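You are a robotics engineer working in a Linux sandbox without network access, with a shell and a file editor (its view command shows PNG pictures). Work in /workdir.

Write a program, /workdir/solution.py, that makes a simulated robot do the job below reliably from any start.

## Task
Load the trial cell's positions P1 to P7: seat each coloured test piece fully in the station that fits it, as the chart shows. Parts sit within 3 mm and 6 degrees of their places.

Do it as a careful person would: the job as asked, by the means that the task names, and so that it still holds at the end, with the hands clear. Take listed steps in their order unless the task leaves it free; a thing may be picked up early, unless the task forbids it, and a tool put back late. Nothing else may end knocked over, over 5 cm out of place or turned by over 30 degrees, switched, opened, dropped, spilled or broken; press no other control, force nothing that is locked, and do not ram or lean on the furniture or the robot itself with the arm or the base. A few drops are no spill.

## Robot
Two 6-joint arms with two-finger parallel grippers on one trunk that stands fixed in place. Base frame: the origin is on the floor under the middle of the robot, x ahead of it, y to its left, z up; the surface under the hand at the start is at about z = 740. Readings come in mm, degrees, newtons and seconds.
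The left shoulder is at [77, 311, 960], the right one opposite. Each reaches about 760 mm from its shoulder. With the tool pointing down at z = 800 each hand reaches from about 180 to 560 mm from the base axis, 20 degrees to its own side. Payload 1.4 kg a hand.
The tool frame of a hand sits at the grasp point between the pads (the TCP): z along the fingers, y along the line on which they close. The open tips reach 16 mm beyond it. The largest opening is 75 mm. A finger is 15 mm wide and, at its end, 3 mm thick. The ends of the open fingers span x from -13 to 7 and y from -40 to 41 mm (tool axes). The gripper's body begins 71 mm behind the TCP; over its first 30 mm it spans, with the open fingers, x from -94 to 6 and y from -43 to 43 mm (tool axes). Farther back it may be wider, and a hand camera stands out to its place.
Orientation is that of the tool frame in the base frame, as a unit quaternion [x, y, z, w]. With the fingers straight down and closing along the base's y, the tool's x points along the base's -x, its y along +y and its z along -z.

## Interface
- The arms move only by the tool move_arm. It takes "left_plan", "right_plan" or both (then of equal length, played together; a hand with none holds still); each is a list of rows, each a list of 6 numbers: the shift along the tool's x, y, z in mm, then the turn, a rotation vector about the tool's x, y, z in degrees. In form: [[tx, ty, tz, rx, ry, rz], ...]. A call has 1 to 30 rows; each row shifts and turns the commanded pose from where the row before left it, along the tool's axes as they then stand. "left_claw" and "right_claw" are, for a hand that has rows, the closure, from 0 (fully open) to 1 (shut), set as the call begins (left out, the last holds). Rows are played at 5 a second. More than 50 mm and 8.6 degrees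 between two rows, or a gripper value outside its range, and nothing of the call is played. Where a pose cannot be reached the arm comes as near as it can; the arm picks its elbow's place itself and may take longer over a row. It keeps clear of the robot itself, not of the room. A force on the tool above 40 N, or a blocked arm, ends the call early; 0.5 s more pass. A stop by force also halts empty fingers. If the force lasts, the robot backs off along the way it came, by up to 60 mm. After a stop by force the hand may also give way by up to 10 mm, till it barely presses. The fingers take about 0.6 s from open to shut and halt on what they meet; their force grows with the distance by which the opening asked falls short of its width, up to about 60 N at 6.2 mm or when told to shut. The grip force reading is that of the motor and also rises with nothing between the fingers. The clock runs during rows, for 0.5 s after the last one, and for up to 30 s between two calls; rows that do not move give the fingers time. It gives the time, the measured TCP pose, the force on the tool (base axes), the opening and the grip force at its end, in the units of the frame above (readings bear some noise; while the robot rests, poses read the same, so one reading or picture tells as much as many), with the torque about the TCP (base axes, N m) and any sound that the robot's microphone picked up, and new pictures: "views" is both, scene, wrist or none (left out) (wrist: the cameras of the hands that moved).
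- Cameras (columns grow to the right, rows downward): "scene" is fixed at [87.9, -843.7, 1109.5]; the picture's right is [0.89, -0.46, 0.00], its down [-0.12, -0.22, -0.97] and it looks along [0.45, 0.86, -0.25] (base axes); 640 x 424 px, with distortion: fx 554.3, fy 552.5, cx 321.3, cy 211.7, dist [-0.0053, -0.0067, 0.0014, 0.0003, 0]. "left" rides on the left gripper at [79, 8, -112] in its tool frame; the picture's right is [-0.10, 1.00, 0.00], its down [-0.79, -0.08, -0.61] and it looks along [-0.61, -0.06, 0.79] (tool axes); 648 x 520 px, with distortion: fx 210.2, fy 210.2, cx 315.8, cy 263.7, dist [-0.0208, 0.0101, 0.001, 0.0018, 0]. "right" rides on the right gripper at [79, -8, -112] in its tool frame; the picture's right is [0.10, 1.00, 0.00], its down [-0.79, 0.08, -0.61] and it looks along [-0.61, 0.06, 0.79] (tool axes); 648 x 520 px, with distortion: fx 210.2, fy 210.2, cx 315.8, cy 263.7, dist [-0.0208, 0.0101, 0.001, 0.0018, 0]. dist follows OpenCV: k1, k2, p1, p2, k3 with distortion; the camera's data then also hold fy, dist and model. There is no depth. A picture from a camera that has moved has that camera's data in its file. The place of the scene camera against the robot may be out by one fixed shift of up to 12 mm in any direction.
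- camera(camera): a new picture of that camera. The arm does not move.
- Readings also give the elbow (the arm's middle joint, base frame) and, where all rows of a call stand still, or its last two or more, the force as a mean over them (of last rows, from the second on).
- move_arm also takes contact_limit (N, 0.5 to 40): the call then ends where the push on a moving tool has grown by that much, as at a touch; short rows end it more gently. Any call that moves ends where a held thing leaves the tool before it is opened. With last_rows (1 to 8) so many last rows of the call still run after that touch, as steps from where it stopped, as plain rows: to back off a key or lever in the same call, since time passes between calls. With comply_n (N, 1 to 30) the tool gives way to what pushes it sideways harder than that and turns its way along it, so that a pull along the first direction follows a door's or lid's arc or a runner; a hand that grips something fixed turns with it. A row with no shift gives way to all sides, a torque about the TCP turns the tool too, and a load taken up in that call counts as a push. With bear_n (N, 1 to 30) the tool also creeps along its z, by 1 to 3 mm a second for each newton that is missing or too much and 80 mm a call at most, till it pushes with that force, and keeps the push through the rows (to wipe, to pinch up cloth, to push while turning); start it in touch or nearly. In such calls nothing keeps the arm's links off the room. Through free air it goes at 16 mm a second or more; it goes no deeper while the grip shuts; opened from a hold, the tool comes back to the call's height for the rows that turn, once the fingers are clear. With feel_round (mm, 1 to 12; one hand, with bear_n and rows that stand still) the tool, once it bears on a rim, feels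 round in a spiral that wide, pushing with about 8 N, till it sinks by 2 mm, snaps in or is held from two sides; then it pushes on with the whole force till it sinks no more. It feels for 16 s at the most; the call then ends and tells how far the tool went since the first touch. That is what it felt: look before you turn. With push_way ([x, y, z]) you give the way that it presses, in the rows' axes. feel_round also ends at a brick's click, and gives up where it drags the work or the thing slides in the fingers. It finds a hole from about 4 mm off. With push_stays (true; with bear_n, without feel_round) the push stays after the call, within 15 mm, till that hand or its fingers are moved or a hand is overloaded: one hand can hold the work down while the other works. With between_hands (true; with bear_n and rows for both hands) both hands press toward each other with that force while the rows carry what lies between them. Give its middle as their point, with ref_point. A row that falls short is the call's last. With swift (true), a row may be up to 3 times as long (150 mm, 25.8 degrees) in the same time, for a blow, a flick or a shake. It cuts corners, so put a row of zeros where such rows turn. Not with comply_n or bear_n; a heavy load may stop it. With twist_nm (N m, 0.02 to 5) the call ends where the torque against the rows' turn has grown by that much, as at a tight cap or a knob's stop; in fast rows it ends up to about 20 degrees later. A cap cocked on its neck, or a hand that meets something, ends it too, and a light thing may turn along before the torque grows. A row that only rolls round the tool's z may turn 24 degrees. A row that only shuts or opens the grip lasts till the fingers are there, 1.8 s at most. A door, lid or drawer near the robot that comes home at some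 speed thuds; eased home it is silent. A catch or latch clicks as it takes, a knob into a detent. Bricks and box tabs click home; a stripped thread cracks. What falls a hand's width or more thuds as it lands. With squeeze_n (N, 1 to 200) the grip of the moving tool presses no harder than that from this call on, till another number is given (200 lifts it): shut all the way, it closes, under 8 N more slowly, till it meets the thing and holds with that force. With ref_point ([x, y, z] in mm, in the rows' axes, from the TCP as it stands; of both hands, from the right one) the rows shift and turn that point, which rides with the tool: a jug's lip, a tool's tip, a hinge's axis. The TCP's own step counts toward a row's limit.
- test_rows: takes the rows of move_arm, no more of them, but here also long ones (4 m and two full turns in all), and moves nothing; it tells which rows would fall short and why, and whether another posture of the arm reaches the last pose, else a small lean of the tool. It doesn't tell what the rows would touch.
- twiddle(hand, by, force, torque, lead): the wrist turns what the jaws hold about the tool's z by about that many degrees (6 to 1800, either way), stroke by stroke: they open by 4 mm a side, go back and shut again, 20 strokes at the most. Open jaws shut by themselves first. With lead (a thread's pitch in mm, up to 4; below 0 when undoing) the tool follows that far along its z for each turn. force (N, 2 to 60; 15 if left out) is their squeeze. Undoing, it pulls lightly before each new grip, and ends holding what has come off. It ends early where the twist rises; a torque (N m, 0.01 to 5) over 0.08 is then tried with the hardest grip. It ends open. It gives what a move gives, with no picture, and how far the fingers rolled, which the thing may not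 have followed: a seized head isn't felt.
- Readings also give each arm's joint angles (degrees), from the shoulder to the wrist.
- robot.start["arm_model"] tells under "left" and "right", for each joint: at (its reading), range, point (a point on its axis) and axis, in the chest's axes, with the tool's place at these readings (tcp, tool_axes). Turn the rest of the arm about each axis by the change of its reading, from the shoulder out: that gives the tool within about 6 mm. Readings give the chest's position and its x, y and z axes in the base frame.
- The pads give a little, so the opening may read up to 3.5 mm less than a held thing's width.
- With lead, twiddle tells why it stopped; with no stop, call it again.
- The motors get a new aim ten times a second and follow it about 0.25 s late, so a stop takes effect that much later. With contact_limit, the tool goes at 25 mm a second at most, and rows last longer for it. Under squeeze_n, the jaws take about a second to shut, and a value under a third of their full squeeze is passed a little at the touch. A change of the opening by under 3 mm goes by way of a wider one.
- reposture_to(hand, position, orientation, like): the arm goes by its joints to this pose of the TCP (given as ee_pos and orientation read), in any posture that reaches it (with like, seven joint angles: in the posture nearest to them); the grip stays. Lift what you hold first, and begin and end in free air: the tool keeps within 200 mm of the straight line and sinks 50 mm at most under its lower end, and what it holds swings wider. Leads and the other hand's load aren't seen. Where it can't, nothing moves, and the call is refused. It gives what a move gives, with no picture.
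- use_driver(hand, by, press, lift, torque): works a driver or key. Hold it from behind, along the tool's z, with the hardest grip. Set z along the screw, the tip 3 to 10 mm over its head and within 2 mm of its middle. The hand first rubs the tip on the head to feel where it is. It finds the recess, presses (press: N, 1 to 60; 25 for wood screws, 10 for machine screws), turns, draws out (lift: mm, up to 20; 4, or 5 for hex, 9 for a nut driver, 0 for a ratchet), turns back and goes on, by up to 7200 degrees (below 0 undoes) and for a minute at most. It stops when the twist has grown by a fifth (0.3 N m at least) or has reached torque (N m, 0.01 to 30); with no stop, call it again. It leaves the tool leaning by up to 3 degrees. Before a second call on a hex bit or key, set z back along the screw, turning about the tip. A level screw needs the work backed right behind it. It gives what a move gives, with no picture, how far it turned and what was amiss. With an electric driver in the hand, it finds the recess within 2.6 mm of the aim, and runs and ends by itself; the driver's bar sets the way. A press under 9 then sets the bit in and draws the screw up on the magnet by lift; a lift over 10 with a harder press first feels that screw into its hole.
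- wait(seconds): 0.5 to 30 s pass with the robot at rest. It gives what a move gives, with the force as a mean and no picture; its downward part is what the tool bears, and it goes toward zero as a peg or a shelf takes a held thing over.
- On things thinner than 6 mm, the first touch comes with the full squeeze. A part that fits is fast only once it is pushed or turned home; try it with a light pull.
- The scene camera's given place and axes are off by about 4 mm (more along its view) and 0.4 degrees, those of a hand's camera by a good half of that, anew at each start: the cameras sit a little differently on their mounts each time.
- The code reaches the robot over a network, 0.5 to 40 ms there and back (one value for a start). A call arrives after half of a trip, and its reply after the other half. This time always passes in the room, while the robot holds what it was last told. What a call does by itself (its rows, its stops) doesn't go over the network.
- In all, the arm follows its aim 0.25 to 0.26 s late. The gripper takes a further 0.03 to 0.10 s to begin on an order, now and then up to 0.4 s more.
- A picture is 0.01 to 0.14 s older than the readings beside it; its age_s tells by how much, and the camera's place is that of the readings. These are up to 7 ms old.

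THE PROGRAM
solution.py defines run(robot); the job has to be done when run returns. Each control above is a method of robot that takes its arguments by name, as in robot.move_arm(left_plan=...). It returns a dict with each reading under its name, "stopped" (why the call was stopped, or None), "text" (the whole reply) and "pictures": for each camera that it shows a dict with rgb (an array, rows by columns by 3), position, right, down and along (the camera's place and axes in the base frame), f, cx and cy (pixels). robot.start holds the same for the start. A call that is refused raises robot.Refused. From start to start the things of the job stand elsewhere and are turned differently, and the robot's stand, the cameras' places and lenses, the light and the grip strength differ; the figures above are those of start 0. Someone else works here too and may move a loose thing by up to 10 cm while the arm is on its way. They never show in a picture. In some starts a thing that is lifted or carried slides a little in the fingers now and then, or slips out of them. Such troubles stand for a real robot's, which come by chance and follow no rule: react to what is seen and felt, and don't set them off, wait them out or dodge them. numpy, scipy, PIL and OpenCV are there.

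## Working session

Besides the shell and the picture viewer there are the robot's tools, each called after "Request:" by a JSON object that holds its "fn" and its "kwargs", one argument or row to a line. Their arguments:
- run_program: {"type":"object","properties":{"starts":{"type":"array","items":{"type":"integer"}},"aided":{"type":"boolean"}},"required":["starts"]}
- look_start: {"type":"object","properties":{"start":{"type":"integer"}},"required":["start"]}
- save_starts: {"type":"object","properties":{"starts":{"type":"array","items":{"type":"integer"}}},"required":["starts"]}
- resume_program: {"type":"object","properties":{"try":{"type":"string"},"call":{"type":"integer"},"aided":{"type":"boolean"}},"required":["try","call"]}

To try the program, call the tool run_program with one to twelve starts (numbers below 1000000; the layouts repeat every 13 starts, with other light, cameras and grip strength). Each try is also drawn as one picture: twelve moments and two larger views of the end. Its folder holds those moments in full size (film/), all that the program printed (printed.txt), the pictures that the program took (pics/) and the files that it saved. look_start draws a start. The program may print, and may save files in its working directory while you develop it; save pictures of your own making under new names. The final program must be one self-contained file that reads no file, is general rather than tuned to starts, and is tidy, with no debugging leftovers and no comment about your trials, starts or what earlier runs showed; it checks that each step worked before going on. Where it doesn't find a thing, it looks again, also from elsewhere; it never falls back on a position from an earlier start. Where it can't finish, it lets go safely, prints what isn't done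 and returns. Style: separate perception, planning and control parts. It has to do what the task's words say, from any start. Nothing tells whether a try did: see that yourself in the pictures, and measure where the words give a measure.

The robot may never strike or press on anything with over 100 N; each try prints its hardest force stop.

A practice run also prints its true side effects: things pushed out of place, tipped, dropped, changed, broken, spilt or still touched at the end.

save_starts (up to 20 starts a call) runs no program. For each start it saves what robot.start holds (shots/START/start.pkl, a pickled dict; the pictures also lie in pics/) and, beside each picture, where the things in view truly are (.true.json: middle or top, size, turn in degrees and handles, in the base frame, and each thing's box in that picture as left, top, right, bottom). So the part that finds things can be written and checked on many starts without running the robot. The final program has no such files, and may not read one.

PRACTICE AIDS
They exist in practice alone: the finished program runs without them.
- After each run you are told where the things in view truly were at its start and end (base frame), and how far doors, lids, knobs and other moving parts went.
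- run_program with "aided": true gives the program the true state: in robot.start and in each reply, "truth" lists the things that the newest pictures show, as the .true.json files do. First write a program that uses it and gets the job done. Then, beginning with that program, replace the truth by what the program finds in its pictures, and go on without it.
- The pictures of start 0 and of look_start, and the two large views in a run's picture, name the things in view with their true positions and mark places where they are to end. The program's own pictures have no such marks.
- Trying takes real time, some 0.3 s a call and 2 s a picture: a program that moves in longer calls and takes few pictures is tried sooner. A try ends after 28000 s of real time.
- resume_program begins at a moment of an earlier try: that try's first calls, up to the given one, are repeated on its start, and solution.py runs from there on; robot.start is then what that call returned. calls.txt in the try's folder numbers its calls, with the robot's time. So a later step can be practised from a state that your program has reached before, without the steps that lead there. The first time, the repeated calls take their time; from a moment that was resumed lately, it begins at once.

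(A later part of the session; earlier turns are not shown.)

```bash
cd /workdir && cat src/10_geometry.py src/20_models.py
```

```text
"""Load the trial cell: seat the seven test pieces in their stations P1 to P7.

Lengths are in mm and angles in degrees; poses are 4 x 4 matrices. The work is planned in the cell
frame: its origin is on the plate between P3 and P5, x points to the rail, y to P1, z up.
The file has six parts: geometry, models, perception, planning, control and the job itself.
"""
from contextlib import suppress
from dataclasses import dataclass, field, replace
from functools import cached_property, partial
from itertools import chain, islice, product

import cv2
import numpy as np
from numpy.linalg import inv, norm
from scipy.ndimage import maximum_filter1d
from scipy.spatial import ConvexHull
from scipy.spatial.transform import Rotation

# ======================================================================================== geometry

X, Y, Z = range(3)
EYE = np.eye(4)
UP = np.array([0., 0., 1.])


def unit(vectors):
    return vectors / np.maximum(norm(vectors, axis=-1, keepdims=True), 1e-9)


def dot(a, b):
    return (a * b).sum(-1)


def ramp(value, zero, one):
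    """Rises from 0 to 1 as the value goes from `zero` to `one`."""
    return np.clip((value - zero) / (one - zero), 0, 1)


def shift(x=0., y=0., z=0.):
    offset = np.stack(np.broadcast_arrays(x, y, z), -1)
    pose = np.tile(EYE, offset.shape[:-1] + (1, 1))
    pose[..., :3, 3] = offset
    return pose


def spin(axis, degrees):
    angle = np.radians(degrees)
    i, j = (axis + 1) % 3, (axis + 2) % 3
    pose = np.tile(EYE, np.shape(angle) + (1, 1))
    pose[..., i, i] = pose[..., j, j] = np.cos(angle)
    pose[..., j, i], pose[..., i, j] = np.sin(angle), -np.sin(angle)
    return pose


def pose_of(vector):
    """Pose from six numbers: a shift and a rotation vector."""
    vector = np.asarray(vector, float)
    pose = shift(vector[..., 0], vector[..., 1], vector[..., 2])
    turns = Rotation.from_rotvec(vector[..., 3:].reshape(-1, 3), degrees=True)
    pose[..., :3, :3] = turns.as_matrix().reshape(vector.shape[:-1] + (3, 3))
    return pose


def vector_of(pose):
    turns = Rotation.from_matrix(pose[..., :3, :3].reshape(-1, 3, 3)).as_rotvec(degrees=True)
    return np.concatenate([pose[..., :3, 3], turns.reshape(pose.shape[:-2] + (3,))], -1)


def carry(pose, points):
    return points @ np.swapaxes(pose[..., :3, :3], -1, -2) + pose[..., None, :3, 3]


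def moved(pose, offset):
    """The pose shifted by an offset that is given in the outer frame."""
    return shift(*np.moveaxis(np.asarray(offset, float), -1, 0)) @ pose


def line_between(start, end, step=8.):
    """Poses along a straight line."""
    change = vector_of(inv(start) @ end)
    count = int(max(norm(change[:3]) / step, norm(change[3:]) / 2)) + 1
    return start @ pose_of(np.arange(count + 1)[:, None] / count * change)


def way_across(way, axis):
    """The direction nearest to a way that is square to an axis."""
    return unit(way - dot(way, axis)[..., None] * axis)


def spread(*deviations):
    return np.diag(np.square(np.array(deviations, float)))


def with_slopes(function, values, step=.01):
    """A function's result at the values, and its slopes against each of them."""
    count = values.shape[-1]
    results = function(values[..., None, :] + step * np.eye(count + 1, count, -1))
    return results[..., 0, :], np.swapaxes(results[..., 1:, :] - results[..., :1, :], -1, -2) / step


def least_squares(slopes, wanted, noise, freedom):
    """The change for which slopes @ change comes nearest to what is wanted, each in its own measure."""
    gain = spread(*freedom) @ slopes.T
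    return gain @ np.linalg.solve(slopes @ gain + spread(*noise), wanted)


SIDES = {"left": 1, "right": -1}
JOINT_RANGE = np.array([[-148, -88, 22, -88, 2, -118], [173, 118, 175, 88, 178, 118]], float)
PARKED = np.array([-33., 6., 93., 81., 90., -32.])
SHOULDER, SHOULDER_OUT = np.array([60., 300., 960.]), 20.
UPPER_ARM, FOREARM, FOREARM_RISE, WRIST_LINK = 264., 245., 60., 74.
WRIST_TO_TOOL = shift(166.3, 0, -44) @ spin(Y, 90)


def other_hand(hand):
    return "left" if hand == "right" else "right"


def shoulder_of(hand):
    return SHOULDER * [1, SIDES[hand], 1]


def arm_frames(hand, joints):
    """Base-frame poses of the elbow, the two wrist joints and the tool."""
    side, q = SIDES[hand], np.moveaxis(np.asarray(joints, float), -1, 0)
    upper = shift(*shoulder_of(hand)) @ spin(Z, -side * q[0]) @ shift(SHOULDER_OUT) @ spin(Y, q[1])
    elbow = upper @ shift(z=UPPER_ARM) @ spin(Y, q[2] - 90)
    bend = elbow @ shift(FOREARM, 0, FOREARM_RISE) @ spin(Y, q[3])
    wrist = bend @ shift(WRIST_LINK) @ spin(Z, side * (q[4] - 90))
    return elbow, bend, wrist, wrist @ spin(X, -side * q[5]) @ WRIST_TO_TOOL


def tool_at(hand, joints):
    return arm_frames(hand, joints)[-1]


def joints_for(hand, tool):
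    """Joint angles for base-frame tool poses; NaN where the arm is too short."""
    side = SIDES[hand]
    wrist = tool @ inv(WRIST_TO_TOOL)
    x, y, z = np.moveaxis(wrist[..., :3, 3] - shoulder_of(hand), -1, 0)
    heading = np.degrees(np.arctan2(y, x))
    local = spin(Z, -heading) @ wrist
    pitch = np.arctan2(-local[..., 2, 0], local[..., 0, 0])
    yaw = np.arcsin(np.clip(local[..., 1, 0], -1, 1))
    roll = np.arctan2(-local[..., 1, 2], local[..., 1, 1])
    out = np.hypot(x, y) - SHOULDER_OUT - WRIST_LINK * np.cos(pitch)
    up = z + WRIST_LINK * np.sin(pitch)
    lower = np.hypot(FOREARM, FOREARM_RISE)
    cosine = (out ** 2 + up ** 2 - UPPER_ARM ** 2 - lower ** 2) / (2 * UPPER_ARM * lower)
    fold = np.arccos(np.where(np.abs(cosine) <= 1, cosine, np.nan))
    lean = np.arctan2(out, up) - np.arctan2(lower * np.sin(fold), UPPER_ARM + lower * cosine)
    elbow = fold + np.arctan2(FOREARM_RISE, FOREARM)
    rest = [lean, elbow, pitch - lean - elbow + np.pi / 2, np.pi / 2 + side * yaw, -side * roll]
    return np.stack([-side * heading, *np.degrees(rest)], -1)


def joint_room(joints):
    """Distance of the tightest joint from the end of its range; below 0 if out of reach."""
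    room = np.minimum(joints - JOINT_RANGE[0], JOINT_RANGE[1] - joints).min(-1)
    return np.nan_to_num(room, nan=-1.)


class Solid:
    """A convex body, given by points that span it."""

    def __init__(self, corners, planes=None):
        if planes is None:
            planes = np.unique(ConvexHull(corners).equations.round(4), axis=0)
        self.corners, self.planes = corners, planes
        self.low, self.high = corners.min(0), corners.max(0)
        self.middle = (self.low + self.high) / 2
        self.radius = norm(corners - self.middle, axis=1).max()

    def placed(self, pose):
        return Solid(carry(pose, self.corners), self.planes @ inv(pose))

    def distance(self, points):
        """A lower bound of the distance from the body; below 0 inside it."""
        return (points @ self.planes[:, :3].T + self.planes[:, 3]).max(-1)

    def hides(self, eye, points):
        """Whether the body stands between each point and the eye."""
        length = norm(eye - points, axis=1)
        way, toward = (eye - points) / length[:, None], self.middle - points
        nearest = np.clip(dot(toward, way), 0, length)[:, None] * way
        hidden = norm(toward - nearest, axis=1) < self.radius
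        if hidden.any():
            slope = way[hidden] @ self.planes[:, :3].T
            slope[np.abs(slope) < 1e-9] = 1e-9
            meet = -(points[hidden] @ self.planes[:, :3].T + self.planes[:, 3]) / slope
            enter = np.where(slope < 0, meet, 0).max(1)
            leave = np.minimum(np.where(slope > 0, meet, np.inf).min(1), length[hidden])
            hidden[hidden] = leave > np.maximum(enter, 1.5)
        return hidden


def circle(radius, corners=32, phase=0.):
    angles = np.radians(phase) + 2 * np.pi * np.arange(corners) / corners
    return radius * np.c_[np.cos(angles), np.sin(angles)]


def rectangle(length, width, cut=0.):
    a, b = length / 2, width / 2
    half = [[a, cut - b], [a, b - cut], [a - cut, b], [cut - a, b]] if cut else [[a, -b], [a, b]]
    return np.vstack([half, -np.array(half)])


def at_height(outline, z):
    return np.c_[outline, np.full(len(outline), float(z))]


def block(xs, ys, zs):
    return Solid(np.array([[x, y, z] for x in xs for y in ys for z in zs], float))


# ========================================================================================== models

CREASE, CONTOUR, BRIGHT_INSIDE, BRIGHT_LINE = range(4)


class Shape:
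    """The solids of an object and the edges by which a camera can find it."""

    def __init__(self, rounding=0., spacing=3.):
        self.rounding, self.spacing = rounding, spacing
        self.solids, self.segments = [], []

    def lines(self, starts, ends, face=UP, other_face=UP, kind=CREASE):
        """Edges between two faces with the given outward normals."""
        count = len(starts)
        faces = [np.broadcast_to(normal, (count, 3)) for normal in (face, other_face)]
        self.segments.append(np.column_stack([starts, ends, *faces, np.broadcast_to(kind, count)]))
        return self

    def marking(self, outline, z, pose=EYE, kind=CREASE):
        """A closed line on a flat face: a label or the rim of a hole."""
        points = carry(pose, at_height(outline, z))
        return self.lines(points, np.roll(points, -1, 0), pose[:3, Z], pose[:3, Z], kind)

    def prism(self, outline, bottom, top, pose=EYE, rims=(CREASE, CREASE), sides=True):
        low, high = (carry(pose, at_height(outline, z)) for z in (bottom, top))
        self.solids.append(Solid(np.vstack([low, high])))
        faces = unit(np.cross(np.roll(low, -1, 0) - low, high - low))
        for points, cap, kind in zip((low, high), (-pose[:3, Z], pose[:3, Z]), rims):
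            if kind is not None:
                self.lines(points, np.roll(points, -1, 0), faces, cap, kind)
        if sides:
            before = np.roll(faces, 1, 0)
            self.lines(low, high, faces, before, np.where(dot(faces, before) > .75, CONTOUR, CREASE))
        return self

    @cached_property
    def corners(self):
        return np.vstack([solid.corners for solid in self.solids])

    @cached_property
    def samples(self):
        """Points along all edges, with their directions, their two faces and their kinds."""
        segments = np.vstack(self.segments)
        lengths = norm(segments[:, 3:6] - segments[:, :3], axis=1)
        counts = np.maximum(1, np.round(lengths / self.spacing)).astype(int)
        part = np.concatenate([(np.arange(count) + .5) / count for count in counts])
        rows = np.repeat(segments, counts, 0)
        along = rows[:, 3:6] - rows[:, :3]
        return rows[:, :3] + part[:, None] * along, unit(along), rows[:, 6:9], rows[:, 9:12], rows[:, 12]

    def edges_seen_from(self, eye):
        """Visible edge points, their directions and kinds, and whether they bound the object."""
        points, _, face, other, kinds = self.samples
        sight = unit(eye - points)
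        a, b = dot(sight, face), dot(sight, other)
        seen = np.flatnonzero(np.where(kinds == CONTOUR, a * b < 0, np.maximum(a, b) > .08))
        lifted = points[seen] + .3 * unit(face + other)[seen]
        for solid in self.solids:
            free = ~solid.hides(eye, lifted)
            seen, lifted = seen[free], lifted[free]
        points, along, face, other, kinds = (part[seen] for part in self.samples)
        outer = (a * b < 0)[seen]
        sideways = unit(np.cross(along, sight[seen]))
        flip = np.where(outer & (dot(sideways, face + other) < 0), -1, 1)[:, None]
        bulge = np.where(outer[:, None], sideways * flip, unit(face + other))
        core = (face + other) / (1 + dot(face, other))[:, None]
        return points + self.rounding * (bulge - core), along * flip, kinds, outer


# ---- the cell

TABLE_LEVEL, TABLE_X, TABLE_Y = -12., (-350., 460.), (-650., 650.)
PLATE_X, PLATE_Y = (-70.6, 165.), (-224., 224.)
PLATE_ABOVE_FLOOR = 752.
BACK_ROW, PITCH = 96.2, 55.
RAIL_FRONT, RAIL_BACK, RAIL_SIDE, RAIL_TOP = 83.1, 158.2, 214., 93.2
STATIONS = [
    shift(.2, 165, 25.2),
    shift(96.2, 110, 75) @ spin(Z, 30),
    shift(.2, 55, 22.9),
    shift(86.6, 0, 89.6) @ spin(Y, -22) @ spin(Z, 90),
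    shift(.2, -55, 27.3) @ spin(Z, -70),
    shift(96.1, -103.9, 62.3) @ spin(X, -15) @ spin(Z, -90),
    shift(.2, -165, 27.6) @ spin(Z, 50),
]
LABELS = [rectangle(18.3, 28.3) + [50.3 if k % 2 else -52.75, (3 - k) * PITCH] for k in range(7)]
PLATE_HUE, RAIL_HUE = 228, 48


def add_plate(shape):
    for k, label in enumerate(LABELS):
        y, back = (3 - k) * PITCH, k % 2
        shape.marking(label, 0, kind=BRIGHT_INSIDE)
        if k < 6:
            here, there = np.array([[[BACK_ROW * back, y, 0]], [[BACK_ROW * (1 - back), y - PITCH, 0]]])
            shape.lines(.75 * here + .25 * there, .25 * here + .75 * there, kind=BRIGHT_LINE)
        if back:
            foot = shift(BACK_ROW, y)
            shape.prism(circle(20), 0, 4.1, foot, (None, CREASE), sides=False)
            shape.prism(circle(12.9), 4.1, STATIONS[k][Z, 3] - 26, foot, (None, None))
    border = at_height([[75, PLATE_Y[1]], [PLATE_X[0], PLATE_Y[1]], [PLATE_X[0], PLATE_Y[0]],
                        [75, PLATE_Y[0]]], 0)
    shape.lines(border[:-1], border[1:])


def add_stations(shape):
    cup, square, pin, hexagon, forks, slot, twin_pins = STATIONS
    socket, stub, bare = (CONTOUR, CREASE), (None, CREASE), (None, None)
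    shape.prism(circle(25.8), -25, 0, cup, stub).marking(circle(18.8), 0, cup)
    shape.prism(rectangle(45.7, 45.7, 3), -24.6, 0, square, socket).marking(rectangle(29.3, 29.3), 0, square)
    shape.prism(circle(24.8), -6.9, 0, pin, socket)
    shape.prism(circle(9.5, 24), 0, 30.6, pin, bare).marking(circle(7.9, 12), 32.6, pin)
    shape.prism(circle(30.8), -25.7, 0, hexagon, socket).marking(circle(16.9, 6), 0, hexagon)
    for screw in circle(24, 6):
        shape.marking(circle(3, 6) + screw, .5, hexagon)
    shape.prism(rectangle(68, 38.9, 3), -27.3, -21.1, forks, stub, sides=False)
    shape.prism(rectangle(59.7, 31.5, 3), -23.1, 0, slot, socket).marking(rectangle(45.8, 18), 0, slot)
    shape.prism(rectangle(71.9, 35.7, 5), -7.3, 0, twin_pins, socket, sides=False)
    for end in (-1, 1):
        shape.prism(rectangle(9.6, 15.2) + [24 * end, 0], -21.1, 0, forks, stub, sides=False)
        for prong in (-11.2, 11.2):
            shape.prism(rectangle(9.6, 7.2) + [24 * end, prong], -21.1, 13.9, forks, (None, CONTOUR))
        shape.prism(circle(4.8, 16) + [19 * end, 0], 0, 17.1, twin_pins, bare)
        shape.marking(circle(4.1, 8) + [19 * end, 0], 18.6, twin_pins)


def add_rail(shape):
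    bar = dict(bottom=RAIL_TOP - 5.7, top=RAIL_TOP - 1, rims=(CONTOUR, CONTOUR), sides=False)
    posts = [(RAIL_BACK, 0)] + [(x, y) for x in (RAIL_FRONT, RAIL_BACK) for y in (-RAIL_SIDE, RAIL_SIDE)]
    for post in posts:
        shape.prism(rectangle(11.3, 11.3) + post, 0, RAIL_TOP, rims=(None, CONTOUR))
    shape.prism(rectangle(4.7, 2 * RAIL_SIDE) + [RAIL_BACK, 0], **bar)
    for y in (-RAIL_SIDE, RAIL_SIDE):
        shape.prism(rectangle(RAIL_BACK - RAIL_FRONT, 4.7) + [(RAIL_FRONT + RAIL_BACK) / 2, y], **bar)
    return shape


def rail_walls(bottom, top):
    sides = [block((RAIL_FRONT - 6, RAIL_BACK + 6), (y - 6, y + 6), (bottom, top))
             for y in (-RAIL_SIDE, RAIL_SIDE)]
    return sides + [block((RAIL_BACK - 6, RAIL_BACK + 6), (-RAIL_SIDE, RAIL_SIDE), (bottom, top))]


CELL = Shape()
add_plate(CELL)
add_stations(CELL)
TABLE = block(TABLE_X, TABLE_Y, (TABLE_LEVEL - 1, TABLE_LEVEL))
PLATE = block(PLATE_X, PLATE_Y, (TABLE_LEVEL, 0))
CHART_ZONE = Solid(np.array([[x, y, z] for y in (-380., 380.)
                             for x, z in ((205, TABLE_LEVEL), (310, 290), (460, 290), (460, TABLE_LEVEL))]))
FIXED_OBSTACLES = [*CELL.solids, *rail_walls(0, RAIL_TOP), PLATE, CHART_ZONE]
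add_rail(CELL)
RAIL_FRAME = add_rail(Shape()).solids + rail_walls(0, 7)
LABEL_CARDS = [Shape().prism(label, 0, .2).solids[0] for label in LABELS]
BRIGHT_PARTS = LABEL_CARDS + [solid for solid in CELL.solids if solid.middle[Y] > -2.3 * PITCH]


# ---- the pieces

@dataclass
class Pinch:
    """A way to take a piece between the jaws."""
    turn: np.ndarray        # from the piece's frame to one in which the jaws close along y
    width: float
    face: tuple             # width and height of the flat on which a pad bears
    cost: float = 0.
    room: float = 24.       # how much wider than the piece the jaws come down
    on_corners: bool = False

    @property
    def opening(self):
        return self.width + self.room

    @property
    def release(self):
        return self.width + min(self.room, 13)


@dataclass(eq=False)
class Piece:
    """A test piece. Its frame is at its middle, with z up as it sits in its station."""
    name: str
    hue: float | None       # None for white
    shape: Shape
    symmetries: np.ndarray  # turns that leave the piece looking the same
    rests: np.ndarray       # turns under which it lies still on a table; the first is upright
    pinches: list
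    grip_heights: tuple     # heights of the grasp point over its middle
    seat: np.ndarray        # its pose when it is fully seated
    stroke: float           # the way from the mouth of the station down to the seat
    weight: float           # N
    yaws: np.ndarray = field(init=False)

    def __post_init__(self):
        upright = (self.symmetries[:, Z, Z] > .99).sum()
        self.yaws = np.arange(0, 360 / upright, 15.)

    @property
    def axis(self):
        """The direction in which it comes out of its station."""
        return self.seat[:3, Z]

    @property
    def rolls(self):
        """Whether it lies in its station on journals, free to turn about its length."""
        return bool((np.abs(self.symmetries[:, Z, Z]) < .9).any())

    def off_seat(self, pose):
        """Shift and turn of the piece from its seat, in the station's axes."""
        return vector_of(inv(self.seat) @ self.like(pose, self.seat))

    def in_station(self, pose):
        off = self.off_seat(pose)
        return norm(off[:2]) < 5 and -5 < off[Z] < self.stroke and norm(off[4 if self.rolls else 3:5]) < 12

    def like(self, pose, reference):
        """Of the poses in which the piece looks the same, the one turned least from the reference."""
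        poses = pose @ self.symmetries
        return poses[np.einsum("nij,ij->n", poses[:, :3, :3], reference[:3, :3]).argmax()]


def turns_about(axis, count, flip_axis):
    turns = spin(axis, np.arange(count) * 360 / count)
    return np.vstack([turns, turns @ spin(flip_axis, 180)])


def peg(outline, height, rounding, holes=()):
    shape = Shape(rounding, spacing=2.).prism(outline, -height / 2, height / 2)
    for hole in holes:
        shape.marking(hole, height / 2).marking(hole, height / 2, spin(X, 180))
    return shape


def shaft_shape():
    shape = Shape(rounding=1., spacing=2.).prism(circle(16.2, 8, 22.5), -17, 17, spin(Y, 90))
    for end in (-90, 90):
        shape.prism(circle(7, 16), 17, 36, spin(Y, end), (None, CREASE))
    return shape


def across_corners(diagonal, width, height, skews):
    """Pinches on two opposite corners, for a piece whose faces cannot be reached."""
    return [Pinch(spin(Z, diagonal + skew - 90), width * np.cos(np.radians(skew)), (0, height), 5 + abs(skew) / 5,
                  12., True) for skew in skews]


LENGTHWISE, END_TO_END = spin(Z, -90), spin(X, 90)

STANDING_OR_LYING = spin(X, [0, 90])
ON_ANY_FACE = np.array([EYE, spin(X, 90), spin(Y, 90)])
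PIECES = [
    Piece("red slug", 2, peg(circle(17), 54, 2.4), turns_about(Z, 24, X), STANDING_OR_LYING,
          [Pinch(EYE, 34, (0, 50)), Pinch(END_TO_END, 54, (21, 21))], (12, 17, 22), STATIONS[0] @ shift(z=9), 18, 1.9),
    Piece("blue block", 218, peg(rectangle(28, 28), 54, 2.7), turns_about(Z, 4, X), STANDING_OR_LYING,
          [Pinch(EYE, 28, (24, 50)), Pinch(END_TO_END, 54, (24, 24)), *across_corners(45, 38.5, 50, (0, -15, 15))],
          (12, 17, 22), STATIONS[1] @ shift(z=9), 18, 1.6),
    Piece("green bush", 135, peg(circle(17), 44, 1., [circle(10.5)]), turns_about(Z, 24, X), STANDING_OR_LYING,
          [Pinch(EYE, 34, (0, 42)), Pinch(END_TO_END, 44, (24, 24))], (8, 15), STATIONS[2] @ shift(z=23), 31.6, .9),
    Piece("yellow plug", 45, peg(circle(15, 6), 56, 2.1), turns_about(Z, 6, X), STANDING_OR_LYING,
          [Pinch(EYE, 26, (13, 52)), Pinch(END_TO_END, 56, (20, 20)), *across_corners(0, 29.5, 52, (0,))],
          (13, 18, 23), STATIONS[3] @ shift(z=10), 18, 1.2),
    Piece("orange shaft", 21, shaft_shape(), turns_about(X, 8, Z), EYE[None],
          [Pinch(EYE, 30, (32, 12))], (7, 10), STATIONS[4] @ shift(z=7), 21.9, 1.4),
    Piece("purple key", 273, peg(rectangle(44, 16), 48, 2.4), turns_about(Z, 2, X), ON_ANY_FACE,
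          [Pinch(EYE, 16, (40, 44)), Pinch(LENGTHWISE, 44, (12, 44), .3), Pinch(END_TO_END, 48, (40, 12)),
           *across_corners(20, 46, 44, (0, 15)), *across_corners(-20, 46, 44, (0, -15))],
          (15, 20), STATIONS[5] @ shift(z=8), 16, 1.2),
    Piece("white link", None, peg(rectangle(64, 24, 5), 22, 1.5, [circle(6, 16) + [x, 0] for x in (-19, 19)]),
          turns_about(Z, 2, X), STANDING_OR_LYING,
          [Pinch(EYE, 24, (54, 20)), Pinch(LENGTHWISE, 64, (14, 20), 9, 11.), Pinch(END_TO_END, 22, (54, 20))],
          (10, 13), STATIONS[6] @ shift(z=11), 18.6, .9),
]


# ---- the robot; its hand is given in the tool frame

FULL_OPENING = 75.
FINGER_FRONT, FINGER_TIP = 6., 16.
FINGER_LEVELS = np.array([14., 8., 0., -8., -20., -35., -50., -60.])
FINGER_THICKNESS = np.array([3.3, 4.3, 5.8, 7., 11.4, 17.9, 23.8, 23.7])
FINGER_BACK = np.array([-5.3, -11., -17.9, -23., -30.3, -40.9])
FINGER_PROFILE = np.array([(6, 16), (-5, 16), (-20, -2), (-40, -26), (-60, -42), (-92, -52), (-92, -63),
                           (6, -63)], float)
BODY_PROFILE = np.array([(6, -60), (-94, -60), (-94, -101), (6, -101)], float)
CAMERA_PROFILE = np.array([(6, -115), (62, -113), (74, -98), (98, -118), (86, -132)], float)
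HAND_BODY = [block((-94, 8), (-66, 66), (-101, -60)), block((-75, -13), (-31, 31), (-200, -101))]


def finger_thickness(z):
    return np.interp(-z, -FINGER_LEVELS, FINGER_THICKNESS)


def finger_shape(opening):
    """The outline of the two fingers as the hand's own camera sees it."""
    shape, facing = Shape(spacing=2.), unit(np.array([1., 0., -.5]))
    front = np.full(len(FINGER_LEVELS), FINGER_FRONT)
    for side in (-1, 1):
        ridge = np.c_[front, side * (opening / 2 + FINGER_THICKNESS), FINGER_LEVELS]
        back = np.c_[FINGER_BACK, np.full(6, side * opening / 2), FINGER_LEVELS[:6]]
        tip = np.array([[FINGER_FRONT, side * (opening / 2 + y), FINGER_TIP] for y in (.5, 2)])
        for line in (ridge, back, tip):
            shape.lines(line[:-1], line[1:], facing, facing)
    return shape


def hand_solids(opening):
    """What hides things from the hand's camera, drawn a little too large."""
    profile = FINGER_PROFILE[[0, 1, 2, 3, 6, 7]] + [1, 1.5]
    fingers = [Solid(np.array([[x, side * (opening / 2 + y), z] for x, z in profile
                               for y in (1, finger_thickness(z) + 1.5)])) for side in (-1, 1)]
    return fingers + HAND_BODY


def sight_line(hand):
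    """Points on the way from the hand's camera to what it holds."""
    return np.linspace([79., 8 * SIDES[hand], -112.], [0., 0., 12.], 12)[1:-3]


def points_round(profile, spacing):
    edges = zip(profile, np.roll(profile, -1, 0))
    return np.vstack([np.linspace(a, b, int(norm(b - a) / spacing) + 1, endpoint=False) for a, b in edges])


FINGER_RIM, BODY_RIM, CAMERA_RIM = (points_round(profile, spacing) for profile, spacing in
                                    ((FINGER_PROFILE, 8), (BODY_PROFILE, 15), (CAMERA_PROFILE, 12)))


def hand_points(hand, opening):
    """Points on the skin of the gripper and its camera."""
    depth = finger_thickness(FINGER_RIM[:, 1])
    layers = [(FINGER_RIM, side * (opening / 2 + y)) for side in (-1, 1) for y in (0, depth)]
    layers += [(BODY_RIM, y) for y in np.linspace(-43, 43, 6)]
    layers += [(CAMERA_RIM, 8 * SIDES[hand] + y) for y in (-14, 0, 14)]
    return np.vstack([np.insert(rim, 1, y, axis=1) for rim, y in layers])


def around(points, size):
    """The solid that wraps cubes of this half size at the points."""
    return Solid((np.asarray(points)[:, None] + block(*[(-size, size)] * 3).corners).reshape(-1, 3))


STAND = [block((-85, 160), (-432, 432), (808, 868)), block((-40, 40), (-40, 40), (868, 1600)),
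         *(block((10, 110), (y - 50, y + 50), (868, 1020)) for y in (-300, 300))]


def arm_solids(hand, joints):
    """Rough base-frame bodies of an arm: upper arm, forearm, wrist, gripper and camera."""
    elbow, bend, wrist, tool = arm_frames(hand, joints)
    knuckle = carry(elbow, np.array([[0., 0., 0.], [0., 0., FOREARM_RISE]]))
    motors = carry(wrist, np.array([[0., 0., 0.], [0., 0., 65.], [70., 0., 0.]]))
    gripper = [[x, y, z] for y in (-50, 50) for x, z in FINGER_PROFILE[[0, 1, 5]]]
    gripper = np.vstack([gripper, HAND_BODY[0].corners])
    camera = np.vstack([np.insert(CAMERA_PROFILE, 1, y, axis=1) for y in (-22, 22)])
    return [around([shoulder_of(hand), elbow[:3, 3]], 38), around([*knuckle, bend[:3, 3]], 38),
            around([bend[:3, 3], *motors], 34), Solid(carry(tool, gripper)), Solid(carry(tool, camera))]
```

```bash
cd /workdir && sed -n 1,330p src/30_vision.py
```

```text
# ====================================================================================== perception

GAMMA = 2.2


def white_of(picture):
    """The colour that grey has in this camera."""
    rgb = picture["rgb"].reshape(-1, 3).astype(np.float32)
    grey = rgb[(rgb.min(1) > 50) & (rgb.max(1) < 245) & (np.ptp(rgb, axis=1) < .25 * rgb.max(1))]
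    return np.median(grey / grey.mean(1, keepdims=True), 0) if len(grey) else np.ones(3, np.float32)


class View:
    """A picture with its lens, its pose in the cell and the things that hide parts of it."""

    def __init__(self, picture, white):
        self.light = cv2.GaussianBlur((picture["rgb"].astype(np.float32) / white) ** GAMMA, (0, 0), .5)
        self.image = self.light ** (1 / GAMMA)
        self.size = np.array(self.image.shape[1::-1])
        self.focal = np.array([picture["f"], picture.get("fy", picture["f"])])
        self.centre = np.array([picture["cx"], picture["cy"]])
        self.lens = np.array(picture.get("dist", [0] * 5), float)
        left, _, right = np.linalg.svd(np.array([picture[key] for key in ("right", "down", "along")]).T)
        self.given = shift(*picture["position"])
        self.given[:3, :3] = left @ right
        self.pose = self.given
        self.robot = []         # the robot's own solids, in the camera's frame
        self.registered = False

    def pixels(self, local):
        flat = local[..., :2] / np.maximum(local[..., 2:], 1.)
        x, y = flat[..., 0], flat[..., 1]
        k1, k2, p1, p2, k3 = self.lens
        r2 = np.minimum(x * x + y * y, 6)
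        gain = 1 + r2 * (k1 + r2 * (k2 + r2 * k3))
        bent = np.stack([x * gain + 2 * p1 * x * y + p2 * (r2 + 2 * x * x),
                         y * gain + 2 * p2 * x * y + p1 * (r2 + 2 * y * y)], -1)
        return np.clip(bent * self.focal + self.centre, -2e4, 2e4)

    def shows(self, local):
        uv = self.pixels(local)
        inside = (uv > 4).all(-1) & (uv < self.size - 5).all(-1)
        return inside & (norm(local[..., :2], axis=-1) < 2.2 * local[..., 2])

    def project(self, points):
        return self.pixels(carry(inv(self.pose), points))

    def grain(self, pose):
        """Millimetres per pixel at a thing with this pose."""
        return norm(pose[:3, 3] - self.pose[:3, 3]) / self.focal[0]

    def on_level(self, uv, z):
        """Where a pixel's ray meets a level plane of the cell; None if it does not."""
        matrix = np.c_[np.diag(np.r_[self.focal, 0])[:, :2], np.r_[self.centre, 1]]
        flat = cv2.undistortPoints(np.array(uv, float).reshape(1, 1, 2), matrix, self.lens).ravel()
        way = self.pose[:3, :3] @ np.r_[flat, 1]
        length = (z - self.pose[Z, 3]) / way[Z]
        return self.pose[:3, 3] + length * way if length > 0 else None

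    def sample(self, image, uv):
        uv = uv.astype(np.float32)
        return cv2.remap(image, uv[..., 0], uv[..., 1], cv2.INTER_LINEAR, borderMode=cv2.BORDER_REPLICATE)

    def cover(self, solids, pose=None, grow=0):
        """Mask of solids that are given in the cell, or in a frame with this pose in the camera."""
        mask = np.zeros(self.size[::-1], np.uint8)
        pose = inv(self.pose) if pose is None else pose
        for solid in solids:
            local = carry(pose, solid.corners)
            if (local[:, Z] > 5).any():
                behind = local[:, Z] <= 5
                local = np.vstack([local[~behind], *(towards_lens(local[~behind], b) for b in local[behind])])
                fill_hull(mask, self.pixels(local))
        return cv2.dilate(mask, np.ones((2 * grow + 1,) * 2, np.uint8)) > 0

    @cached_property
    def robot_mask(self):
        return self.cover(self.robot, EYE, grow=1)

    @cached_property
    def hsv(self):
        return cv2.cvtColor(self.image / 255, cv2.COLOR_RGB2HSV)

    def hue_match(self, hue, tolerance):
        off = np.abs((self.hsv[..., 0] - hue + 180) % 360 - 180)
        return ramp(off, 1.25 * tolerance, .75 * tolerance) * ramp(self.hsv[..., 2], .04, .1)

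    def tint(self, piece):
        """How much each pixel has the piece's colour, from 0 to 1; None for the white piece."""
        if piece.hue is None:
            return None
        saturation = self.hsv[..., 1]
        gaps = [abs(piece.hue - other.hue) for other in PIECES if other is not piece and other.hue is not None]
        tint = self.hue_match(piece.hue, min(30, min(gaps) / 2)) * ramp(saturation, .2, .38)
        if abs(piece.hue - PLATE_HUE) < 30:
            tint = np.where(self.cover([PLATE], grow=2), tint * ramp(saturation, .48, .62), tint)
        return tint

    @cached_property
    def whiteness(self):
        """How much each pixel outshines the table, leaving out the labels and the metal that may glint."""
        light, plain = self.hsv[..., 2], (self.hsv[..., 1] < .18) & ~self.robot_mask
        on_table = plain & self.cover([TABLE])
        round_about = cv2.medianBlur((255 * light.clip(0, 1)).astype(np.uint8), 121) / 255
        table = np.maximum(round_about, np.median(light[on_table]) if on_table.any() else 1)
        return (ramp(light / table, 1.1, 1.25) * plain * ~self.cover(BRIGHT_PARTS, grow=2)).astype(np.float32)

    def marks_of(self, piece):
        """How surely each pixel shows the piece, and how surely it does not."""
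        tint = self.tint(piece)
        if tint is None:
            return self.whiteness, ramp(self.hsv[..., 1], .18, .3)
        rail = self.cover(RAIL_FRAME if abs(piece.hue - RAIL_HUE) < 30 else [], grow=2)
        return tint * ~rail, 1 - self.hue_match(piece.hue, 30) * ramp(self.hsv[..., 1], .15, .3)

    def level_map(self, image, xs, ys, z):
        """The image as it would lie on a level plane of the cell, and which of that is in view."""
        x, y = np.meshgrid(xs, ys, indexing="ij")
        local = carry(inv(self.pose), np.stack([x, y, np.full_like(x, z)], -1))
        return self.sample(image.astype(np.float32), self.pixels(local)), self.shows(local)


def towards_lens(points, behind):
    """Where the lines from the points to one behind the camera come close to the lens."""
    part = (points[:, Z:] - 5) / (points[:, Z:] - behind[Z])
    return points + part * (behind - points)


def fill_hull(mask, uv, value=1):
    hull = cv2.convexHull(np.round(uv * 8).astype(np.int32))
    cv2.fillConvexPoly(mask, hull, value, shift=3)


# ---- fitting a shape to the edges in a picture

EDGE_NOISE = .7


@dataclass
class Fit:
    change: np.ndarray       # the correction that was found, as a pose
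    information: np.ndarray  # how firmly the picture fixes it
    quality: float           # the share of the expected edge points that lie on an edge
    count: int


def find_edges(view, uv, normals, kinds, reach, tint=None, outer=None):
    """The offset along each normal to the likeliest edge, and that edge's strength."""
    steps = np.arange(-reach - 1.5, reach + 1.51, .5)
    across = uv[:, None] + steps[:, None] * normals[:, None]
    tangents = (normals[:, ::-1] * [1, -1])[:, None]
    linear = sum(view.sample(view.light, across + k * tangents) for k in (-1, 0, 1)) / 3
    profile = linear ** (1 / GAMMA)
    slope = profile[:, 3:-1] - profile[:, 1:-3]
    strength = np.sqrt(np.square(slope).mean(2))
    strength[kinds == BRIGHT_INSIDE] = slope[kinds == BRIGHT_INSIDE].mean(2).clip(0)
    light = np.pad(profile[kinds == BRIGHT_LINE].mean(2), ((0, 0), (2, 2)), mode="edge")
    strength[kinds == BRIGHT_LINE] = (light[:, 4:-4] - np.maximum(light[:, :-8], light[:, 8:])).clip(0)
    offsets, middle = steps[3:-3], strength[:, 1:-1]
    peaks = (middle >= strength[:, :-2]) & (middle > strength[:, 2:]) & (middle > 3.5)
    score = peaks * np.sqrt(middle) * np.exp(-.5 * (offsets / (.6 * reach)) ** 2)
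    if tint is not None:
        colour = view.sample(tint, across)
        fall = (colour[:, :-6] - colour[:, 6:]).clip(0)
        score *= np.where(outer[:, None], .25 + fall, 1)
    rows, best = np.arange(len(uv)), score.argmax(1)
    found, peak = score[rows, best] > 0, middle[rows, best]
    # A lens blurs light, not grey values: the edge's true middle is where the light changes fastest.
    steepness = np.where((kinds == BRIGHT_LINE)[:, None], strength, norm(linear[:, 3:-1] - linear[:, 1:-3], axis=2))
    best = np.clip(best - 1 + steepness[rows[:, None], best[:, None] + [0, 1, 2]].argmax(1), 0, len(offsets) - 1)
    before, top, after = (steepness[rows, best + k] for k in range(3))
    between = np.clip(.25 * (before - after) / np.minimum(before - 2 * top + after, -1e-6), -.25, .25)
    return np.where(found, offsets[best] + between, 0), np.where(found, peak, 0)


def fit_edges(view, shape, pivot, placing, covariance, reaches, blockers=(), tint=None, start=None):
    """Finds the change for which the shape, at pivot @ change @ placing in the camera, fits the picture.

    The covariance tells how large a change is likely; blockers are solids in the camera's frame."""
    prior = inv(covariance)
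    change = np.zeros(6) if start is None else np.array(start, float)
    for turn, reach in enumerate(reaches):
        in_pivot = pose_of(change) @ placing
        in_camera = pivot @ in_pivot
        if turn in (0, len(reaches) - 2):
            points, along, kinds, outer = shape.edges_seen_from(inv(in_camera)[:3, 3])
            local = carry(in_camera, points)
            seen = np.flatnonzero(view.shows(local))
            for solid in (*view.robot, *blockers):
                seen = seen[~solid.hides(np.zeros(3), local[seen])]
            points, along, kinds, outer = points[seen], along[seen], kinds[seen], outer[seen]
        if len(points) < 12:
            return Fit(EYE, np.zeros((6, 6)), 0., 0)
        local = carry(in_camera, points)
        uv = view.pixels(local)
        normals = unit(view.pixels(carry(in_camera, points + .5 * along)) - uv)[:, ::-1] * [1, -1]
        offsets, strength = find_edges(view, uv, normals, kinds, reach, tint, outer)
        pull = normals * view.focal / local[:, Z:]
        pull = np.c_[pull, -dot(pull, local[:, :2]) / local[:, Z]] @ pivot[:3, :3]
        slopes = np.c_[pull, np.radians(np.cross(carry(in_pivot, points) - change[:3], pull))]
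        trust = ramp(strength, 0, 25) * np.where(kinds >= BRIGHT_INSIDE, 3, 1) / EDGE_NOISE ** 2
        step = np.zeros(6)
        for width in (.5, .5, .3, .2, .2, .2):
            weighted = slopes.T * trust / (1 + ((offsets - slopes @ step) / (width * reach)) ** 2)
            information = weighted @ slopes
            step = np.linalg.solve(information + prior, weighted @ offsets - prior @ change)
        change += step
    on_edge = (strength > 0) & (np.abs(offsets - slopes @ step) < .8)
    quality = np.average(on_edge, weights=np.where(kinds >= BRIGHT_INSIDE, 3, 1))
    return Fit(pose_of(change), information, quality, len(points))


# ---- finding the cell

CELL_QUALITY = .6


def plate_guesses(views, distance, yaws, count):
    """Where the blue plate may be, as poses in the frame in which the views' poses are given."""
    step, half = 5., 300.
    axis = np.arange(-distance - half, distance + half + 1, step)
    evidence = np.zeros((len(axis), len(axis)), np.float32)
    for view in views:
        blue = view.hue_match(PLATE_HUE, 30) * ramp(view.hsv[..., 1], .14, .26)
        flat, shown = view.level_map((blue - .25) * ~view.robot_mask, axis, axis, 0.)
        evidence += flat * shown
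    x, y = np.meshgrid(*[np.arange(-half, half + 1, step)] * 2, indexing="ij")
    guesses = []
    for yaw in yaws:
        cos, sin = spin(Z, yaw)[:2, X]
        u, v = x * cos + y * sin, y * cos - x * sin
        beyond = np.maximum(np.maximum(PLATE_X[0] - u, u - PLATE_X[1]), np.abs(v) - PLATE_Y[1])
        template = np.select([beyond < 0, beyond < 30], [1, -1.5]).astype(np.float32)
        score = cv2.matchTemplate(evidence, template, cv2.TM_CCORR)
        i, j = np.unravel_index(score.argmax(), score.shape)
        guesses.append((score[i, j], shift(axis[i] + half, axis[j] + half) @ spin(Z, yaw)))
    return [pose for _, pose in sorted(guesses, key=lambda guess: -guess[0])[:count]]


def search_cell(view, distance, yaws):
    """The camera's pose in the cell, when its present estimate may be far off."""
    fits = []
    for guess in plate_guesses([view], distance, yaws, 3):
        pivot = inv(view.pose) @ guess
        for nudge in ((0, 0, 0), (8, 0, 0), (-8, 0, 0), (0, 8, 0), (0, -8, 0), (0, 0, 2), (0, 0, -2)):
            fit = fit_edges(view, CELL, pivot, EYE, spread(30, 30, 20, 4, 4, 4), (12, 9, 6, 4, 3, 2, 2),
                            start=np.r_[nudge[:2], 0, 0, 0, nudge[2]])
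            fits.append((fit.quality * (fit.count > 150), inv(pivot @ fit.change)))
            if fits[-1][0] > CELL_QUALITY + .1:
                return fits[-1]
    return max(fits, key=lambda found: found[0])


def find_mount(view, tool, opening):
    """The camera's true pose on its hand, from the outline of the fingers."""
    nominal = inv(tool) @ view.given
    fit = fit_edges(view, finger_shape(opening), EYE, inv(nominal), spread(3, 3, 3, .25, .25, .25),
                    (14, 10, 6, 4, 3, 2, 2))
    dbg("mount", fit)
    return nominal @ inv(fit.change)


class Calibration:
    """Where the cell stands and how the arms differ from their readings, learnt from pictures."""

    ARM_USUAL = np.r_[np.zeros(6), .55, .25, .45, .39, 0, 0, 0, .2, .2]   # offsets, sag, wind-up
    ARM_SPREAD = np.r_[np.full(6, 2.5), np.full(3, .5), np.full(6, .15)]
    LEFT_OVER = spread(.7, .7, .7, .17, .17, .17)

    def __init__(self):
        self.prior = inv(spread(30, 30, 10, .25, .35, 4, *self.ARM_SPREAD, *self.ARM_SPREAD))
        self.restart(EYE)

    def restart(self, cell):
        self.usual = np.r_[cell[:3, 3], vector_of(spin(Y, .6) @ cell)[3:], self.ARM_USUAL, self.ARM_USUAL]
        self.values, self.covariance = self.usual.copy(), inv(self.prior)
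        self.sightings = {hand: [] for hand in SIDES}

    @property
    def cell(self):
        return pose_of(self.values[:6])

    def joint_error(self, hand, joints, lag=0., values=None):
        """True joint angles less their readings; lag is the reading less the command."""
        values = self.values if values is None else values
        arm = values[..., 6:21] if hand == "left" else values[..., 21:]
        sag = np.insert(arm[..., 6:9] * gravity_levers(hand, joints), [0, 3, 3], 0, axis=-1)
        return arm[..., :6] + sag + arm[..., 9:] * lag

    def tool(self, hand, joints, lag=0., values=None):
        """The tool's true pose in the cell at these readings."""
        cell = pose_of((self.values if values is None else values)[..., :6])
        return inv(cell) @ tool_at(hand, joints + self.joint_error(hand, joints, lag, values))

    def readings_for(self, hand, tool):
        true = joints_for(hand, self.cell @ tool)
        return true - self.joint_error(hand, true)

    def linearised(self, hand, joints, lag, mount, measured):
        """The cameras' modelled poses against the measured ones, and the slopes of that."""
        trials = self.values + np.vstack([np.zeros(len(self.values)), .01 * np.eye(len(self.values))])
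        misses = vector_of(inv(measured) @ self.tool(hand, joints, lag, trials[:, None]) @ mount)
        return misses[0], np.moveaxis(misses[1:] - misses[0], 0, -1) / .01

    def camera(self, hand, joints, lag, mount):
        """The expected pose of a hand's camera, and its covariance."""
        pose = self.tool(hand, joints, lag) @ mount
        slopes = self.linearised(hand, joints[None], lag[None], mount, pose)[1][0]
        return pose, slopes @ self.covariance @ slopes.T + 2 * self.LEFT_OVER

    def add(self, hand, joints, lag, mount, measured, information):
        weight = information @ inv(np.eye(6) + self.LEFT_OVER @ information)
        self.sightings[hand].append((joints, lag, mount, measured, weight))
        for _ in range(2):
            normal, pull = self.prior.copy(), self.prior @ (self.usual - self.values)
            for name, sightings in self.sightings.items():
                if sightings:
                    *seen, weights = (np.array(column) for column in zip(*sightings))
                    misses, slopes = self.linearised(name, *seen)
                    oddness = np.einsum("ni,nij,nj->n", misses, weights, misses)
                    weights = weights / (1 + oddness / 60 * (len(sightings) > 4))[:, None, None]
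                    weighted = np.einsum("nik,nij->nkj", slopes, weights)
                    normal += np.einsum("nkj,njl->kl", weighted, slopes)
                    pull -= np.einsum("nkj,nj->k", weighted, misses)
            self.covariance = inv(normal)
            self.values = self.values + self.covariance @ pull
```

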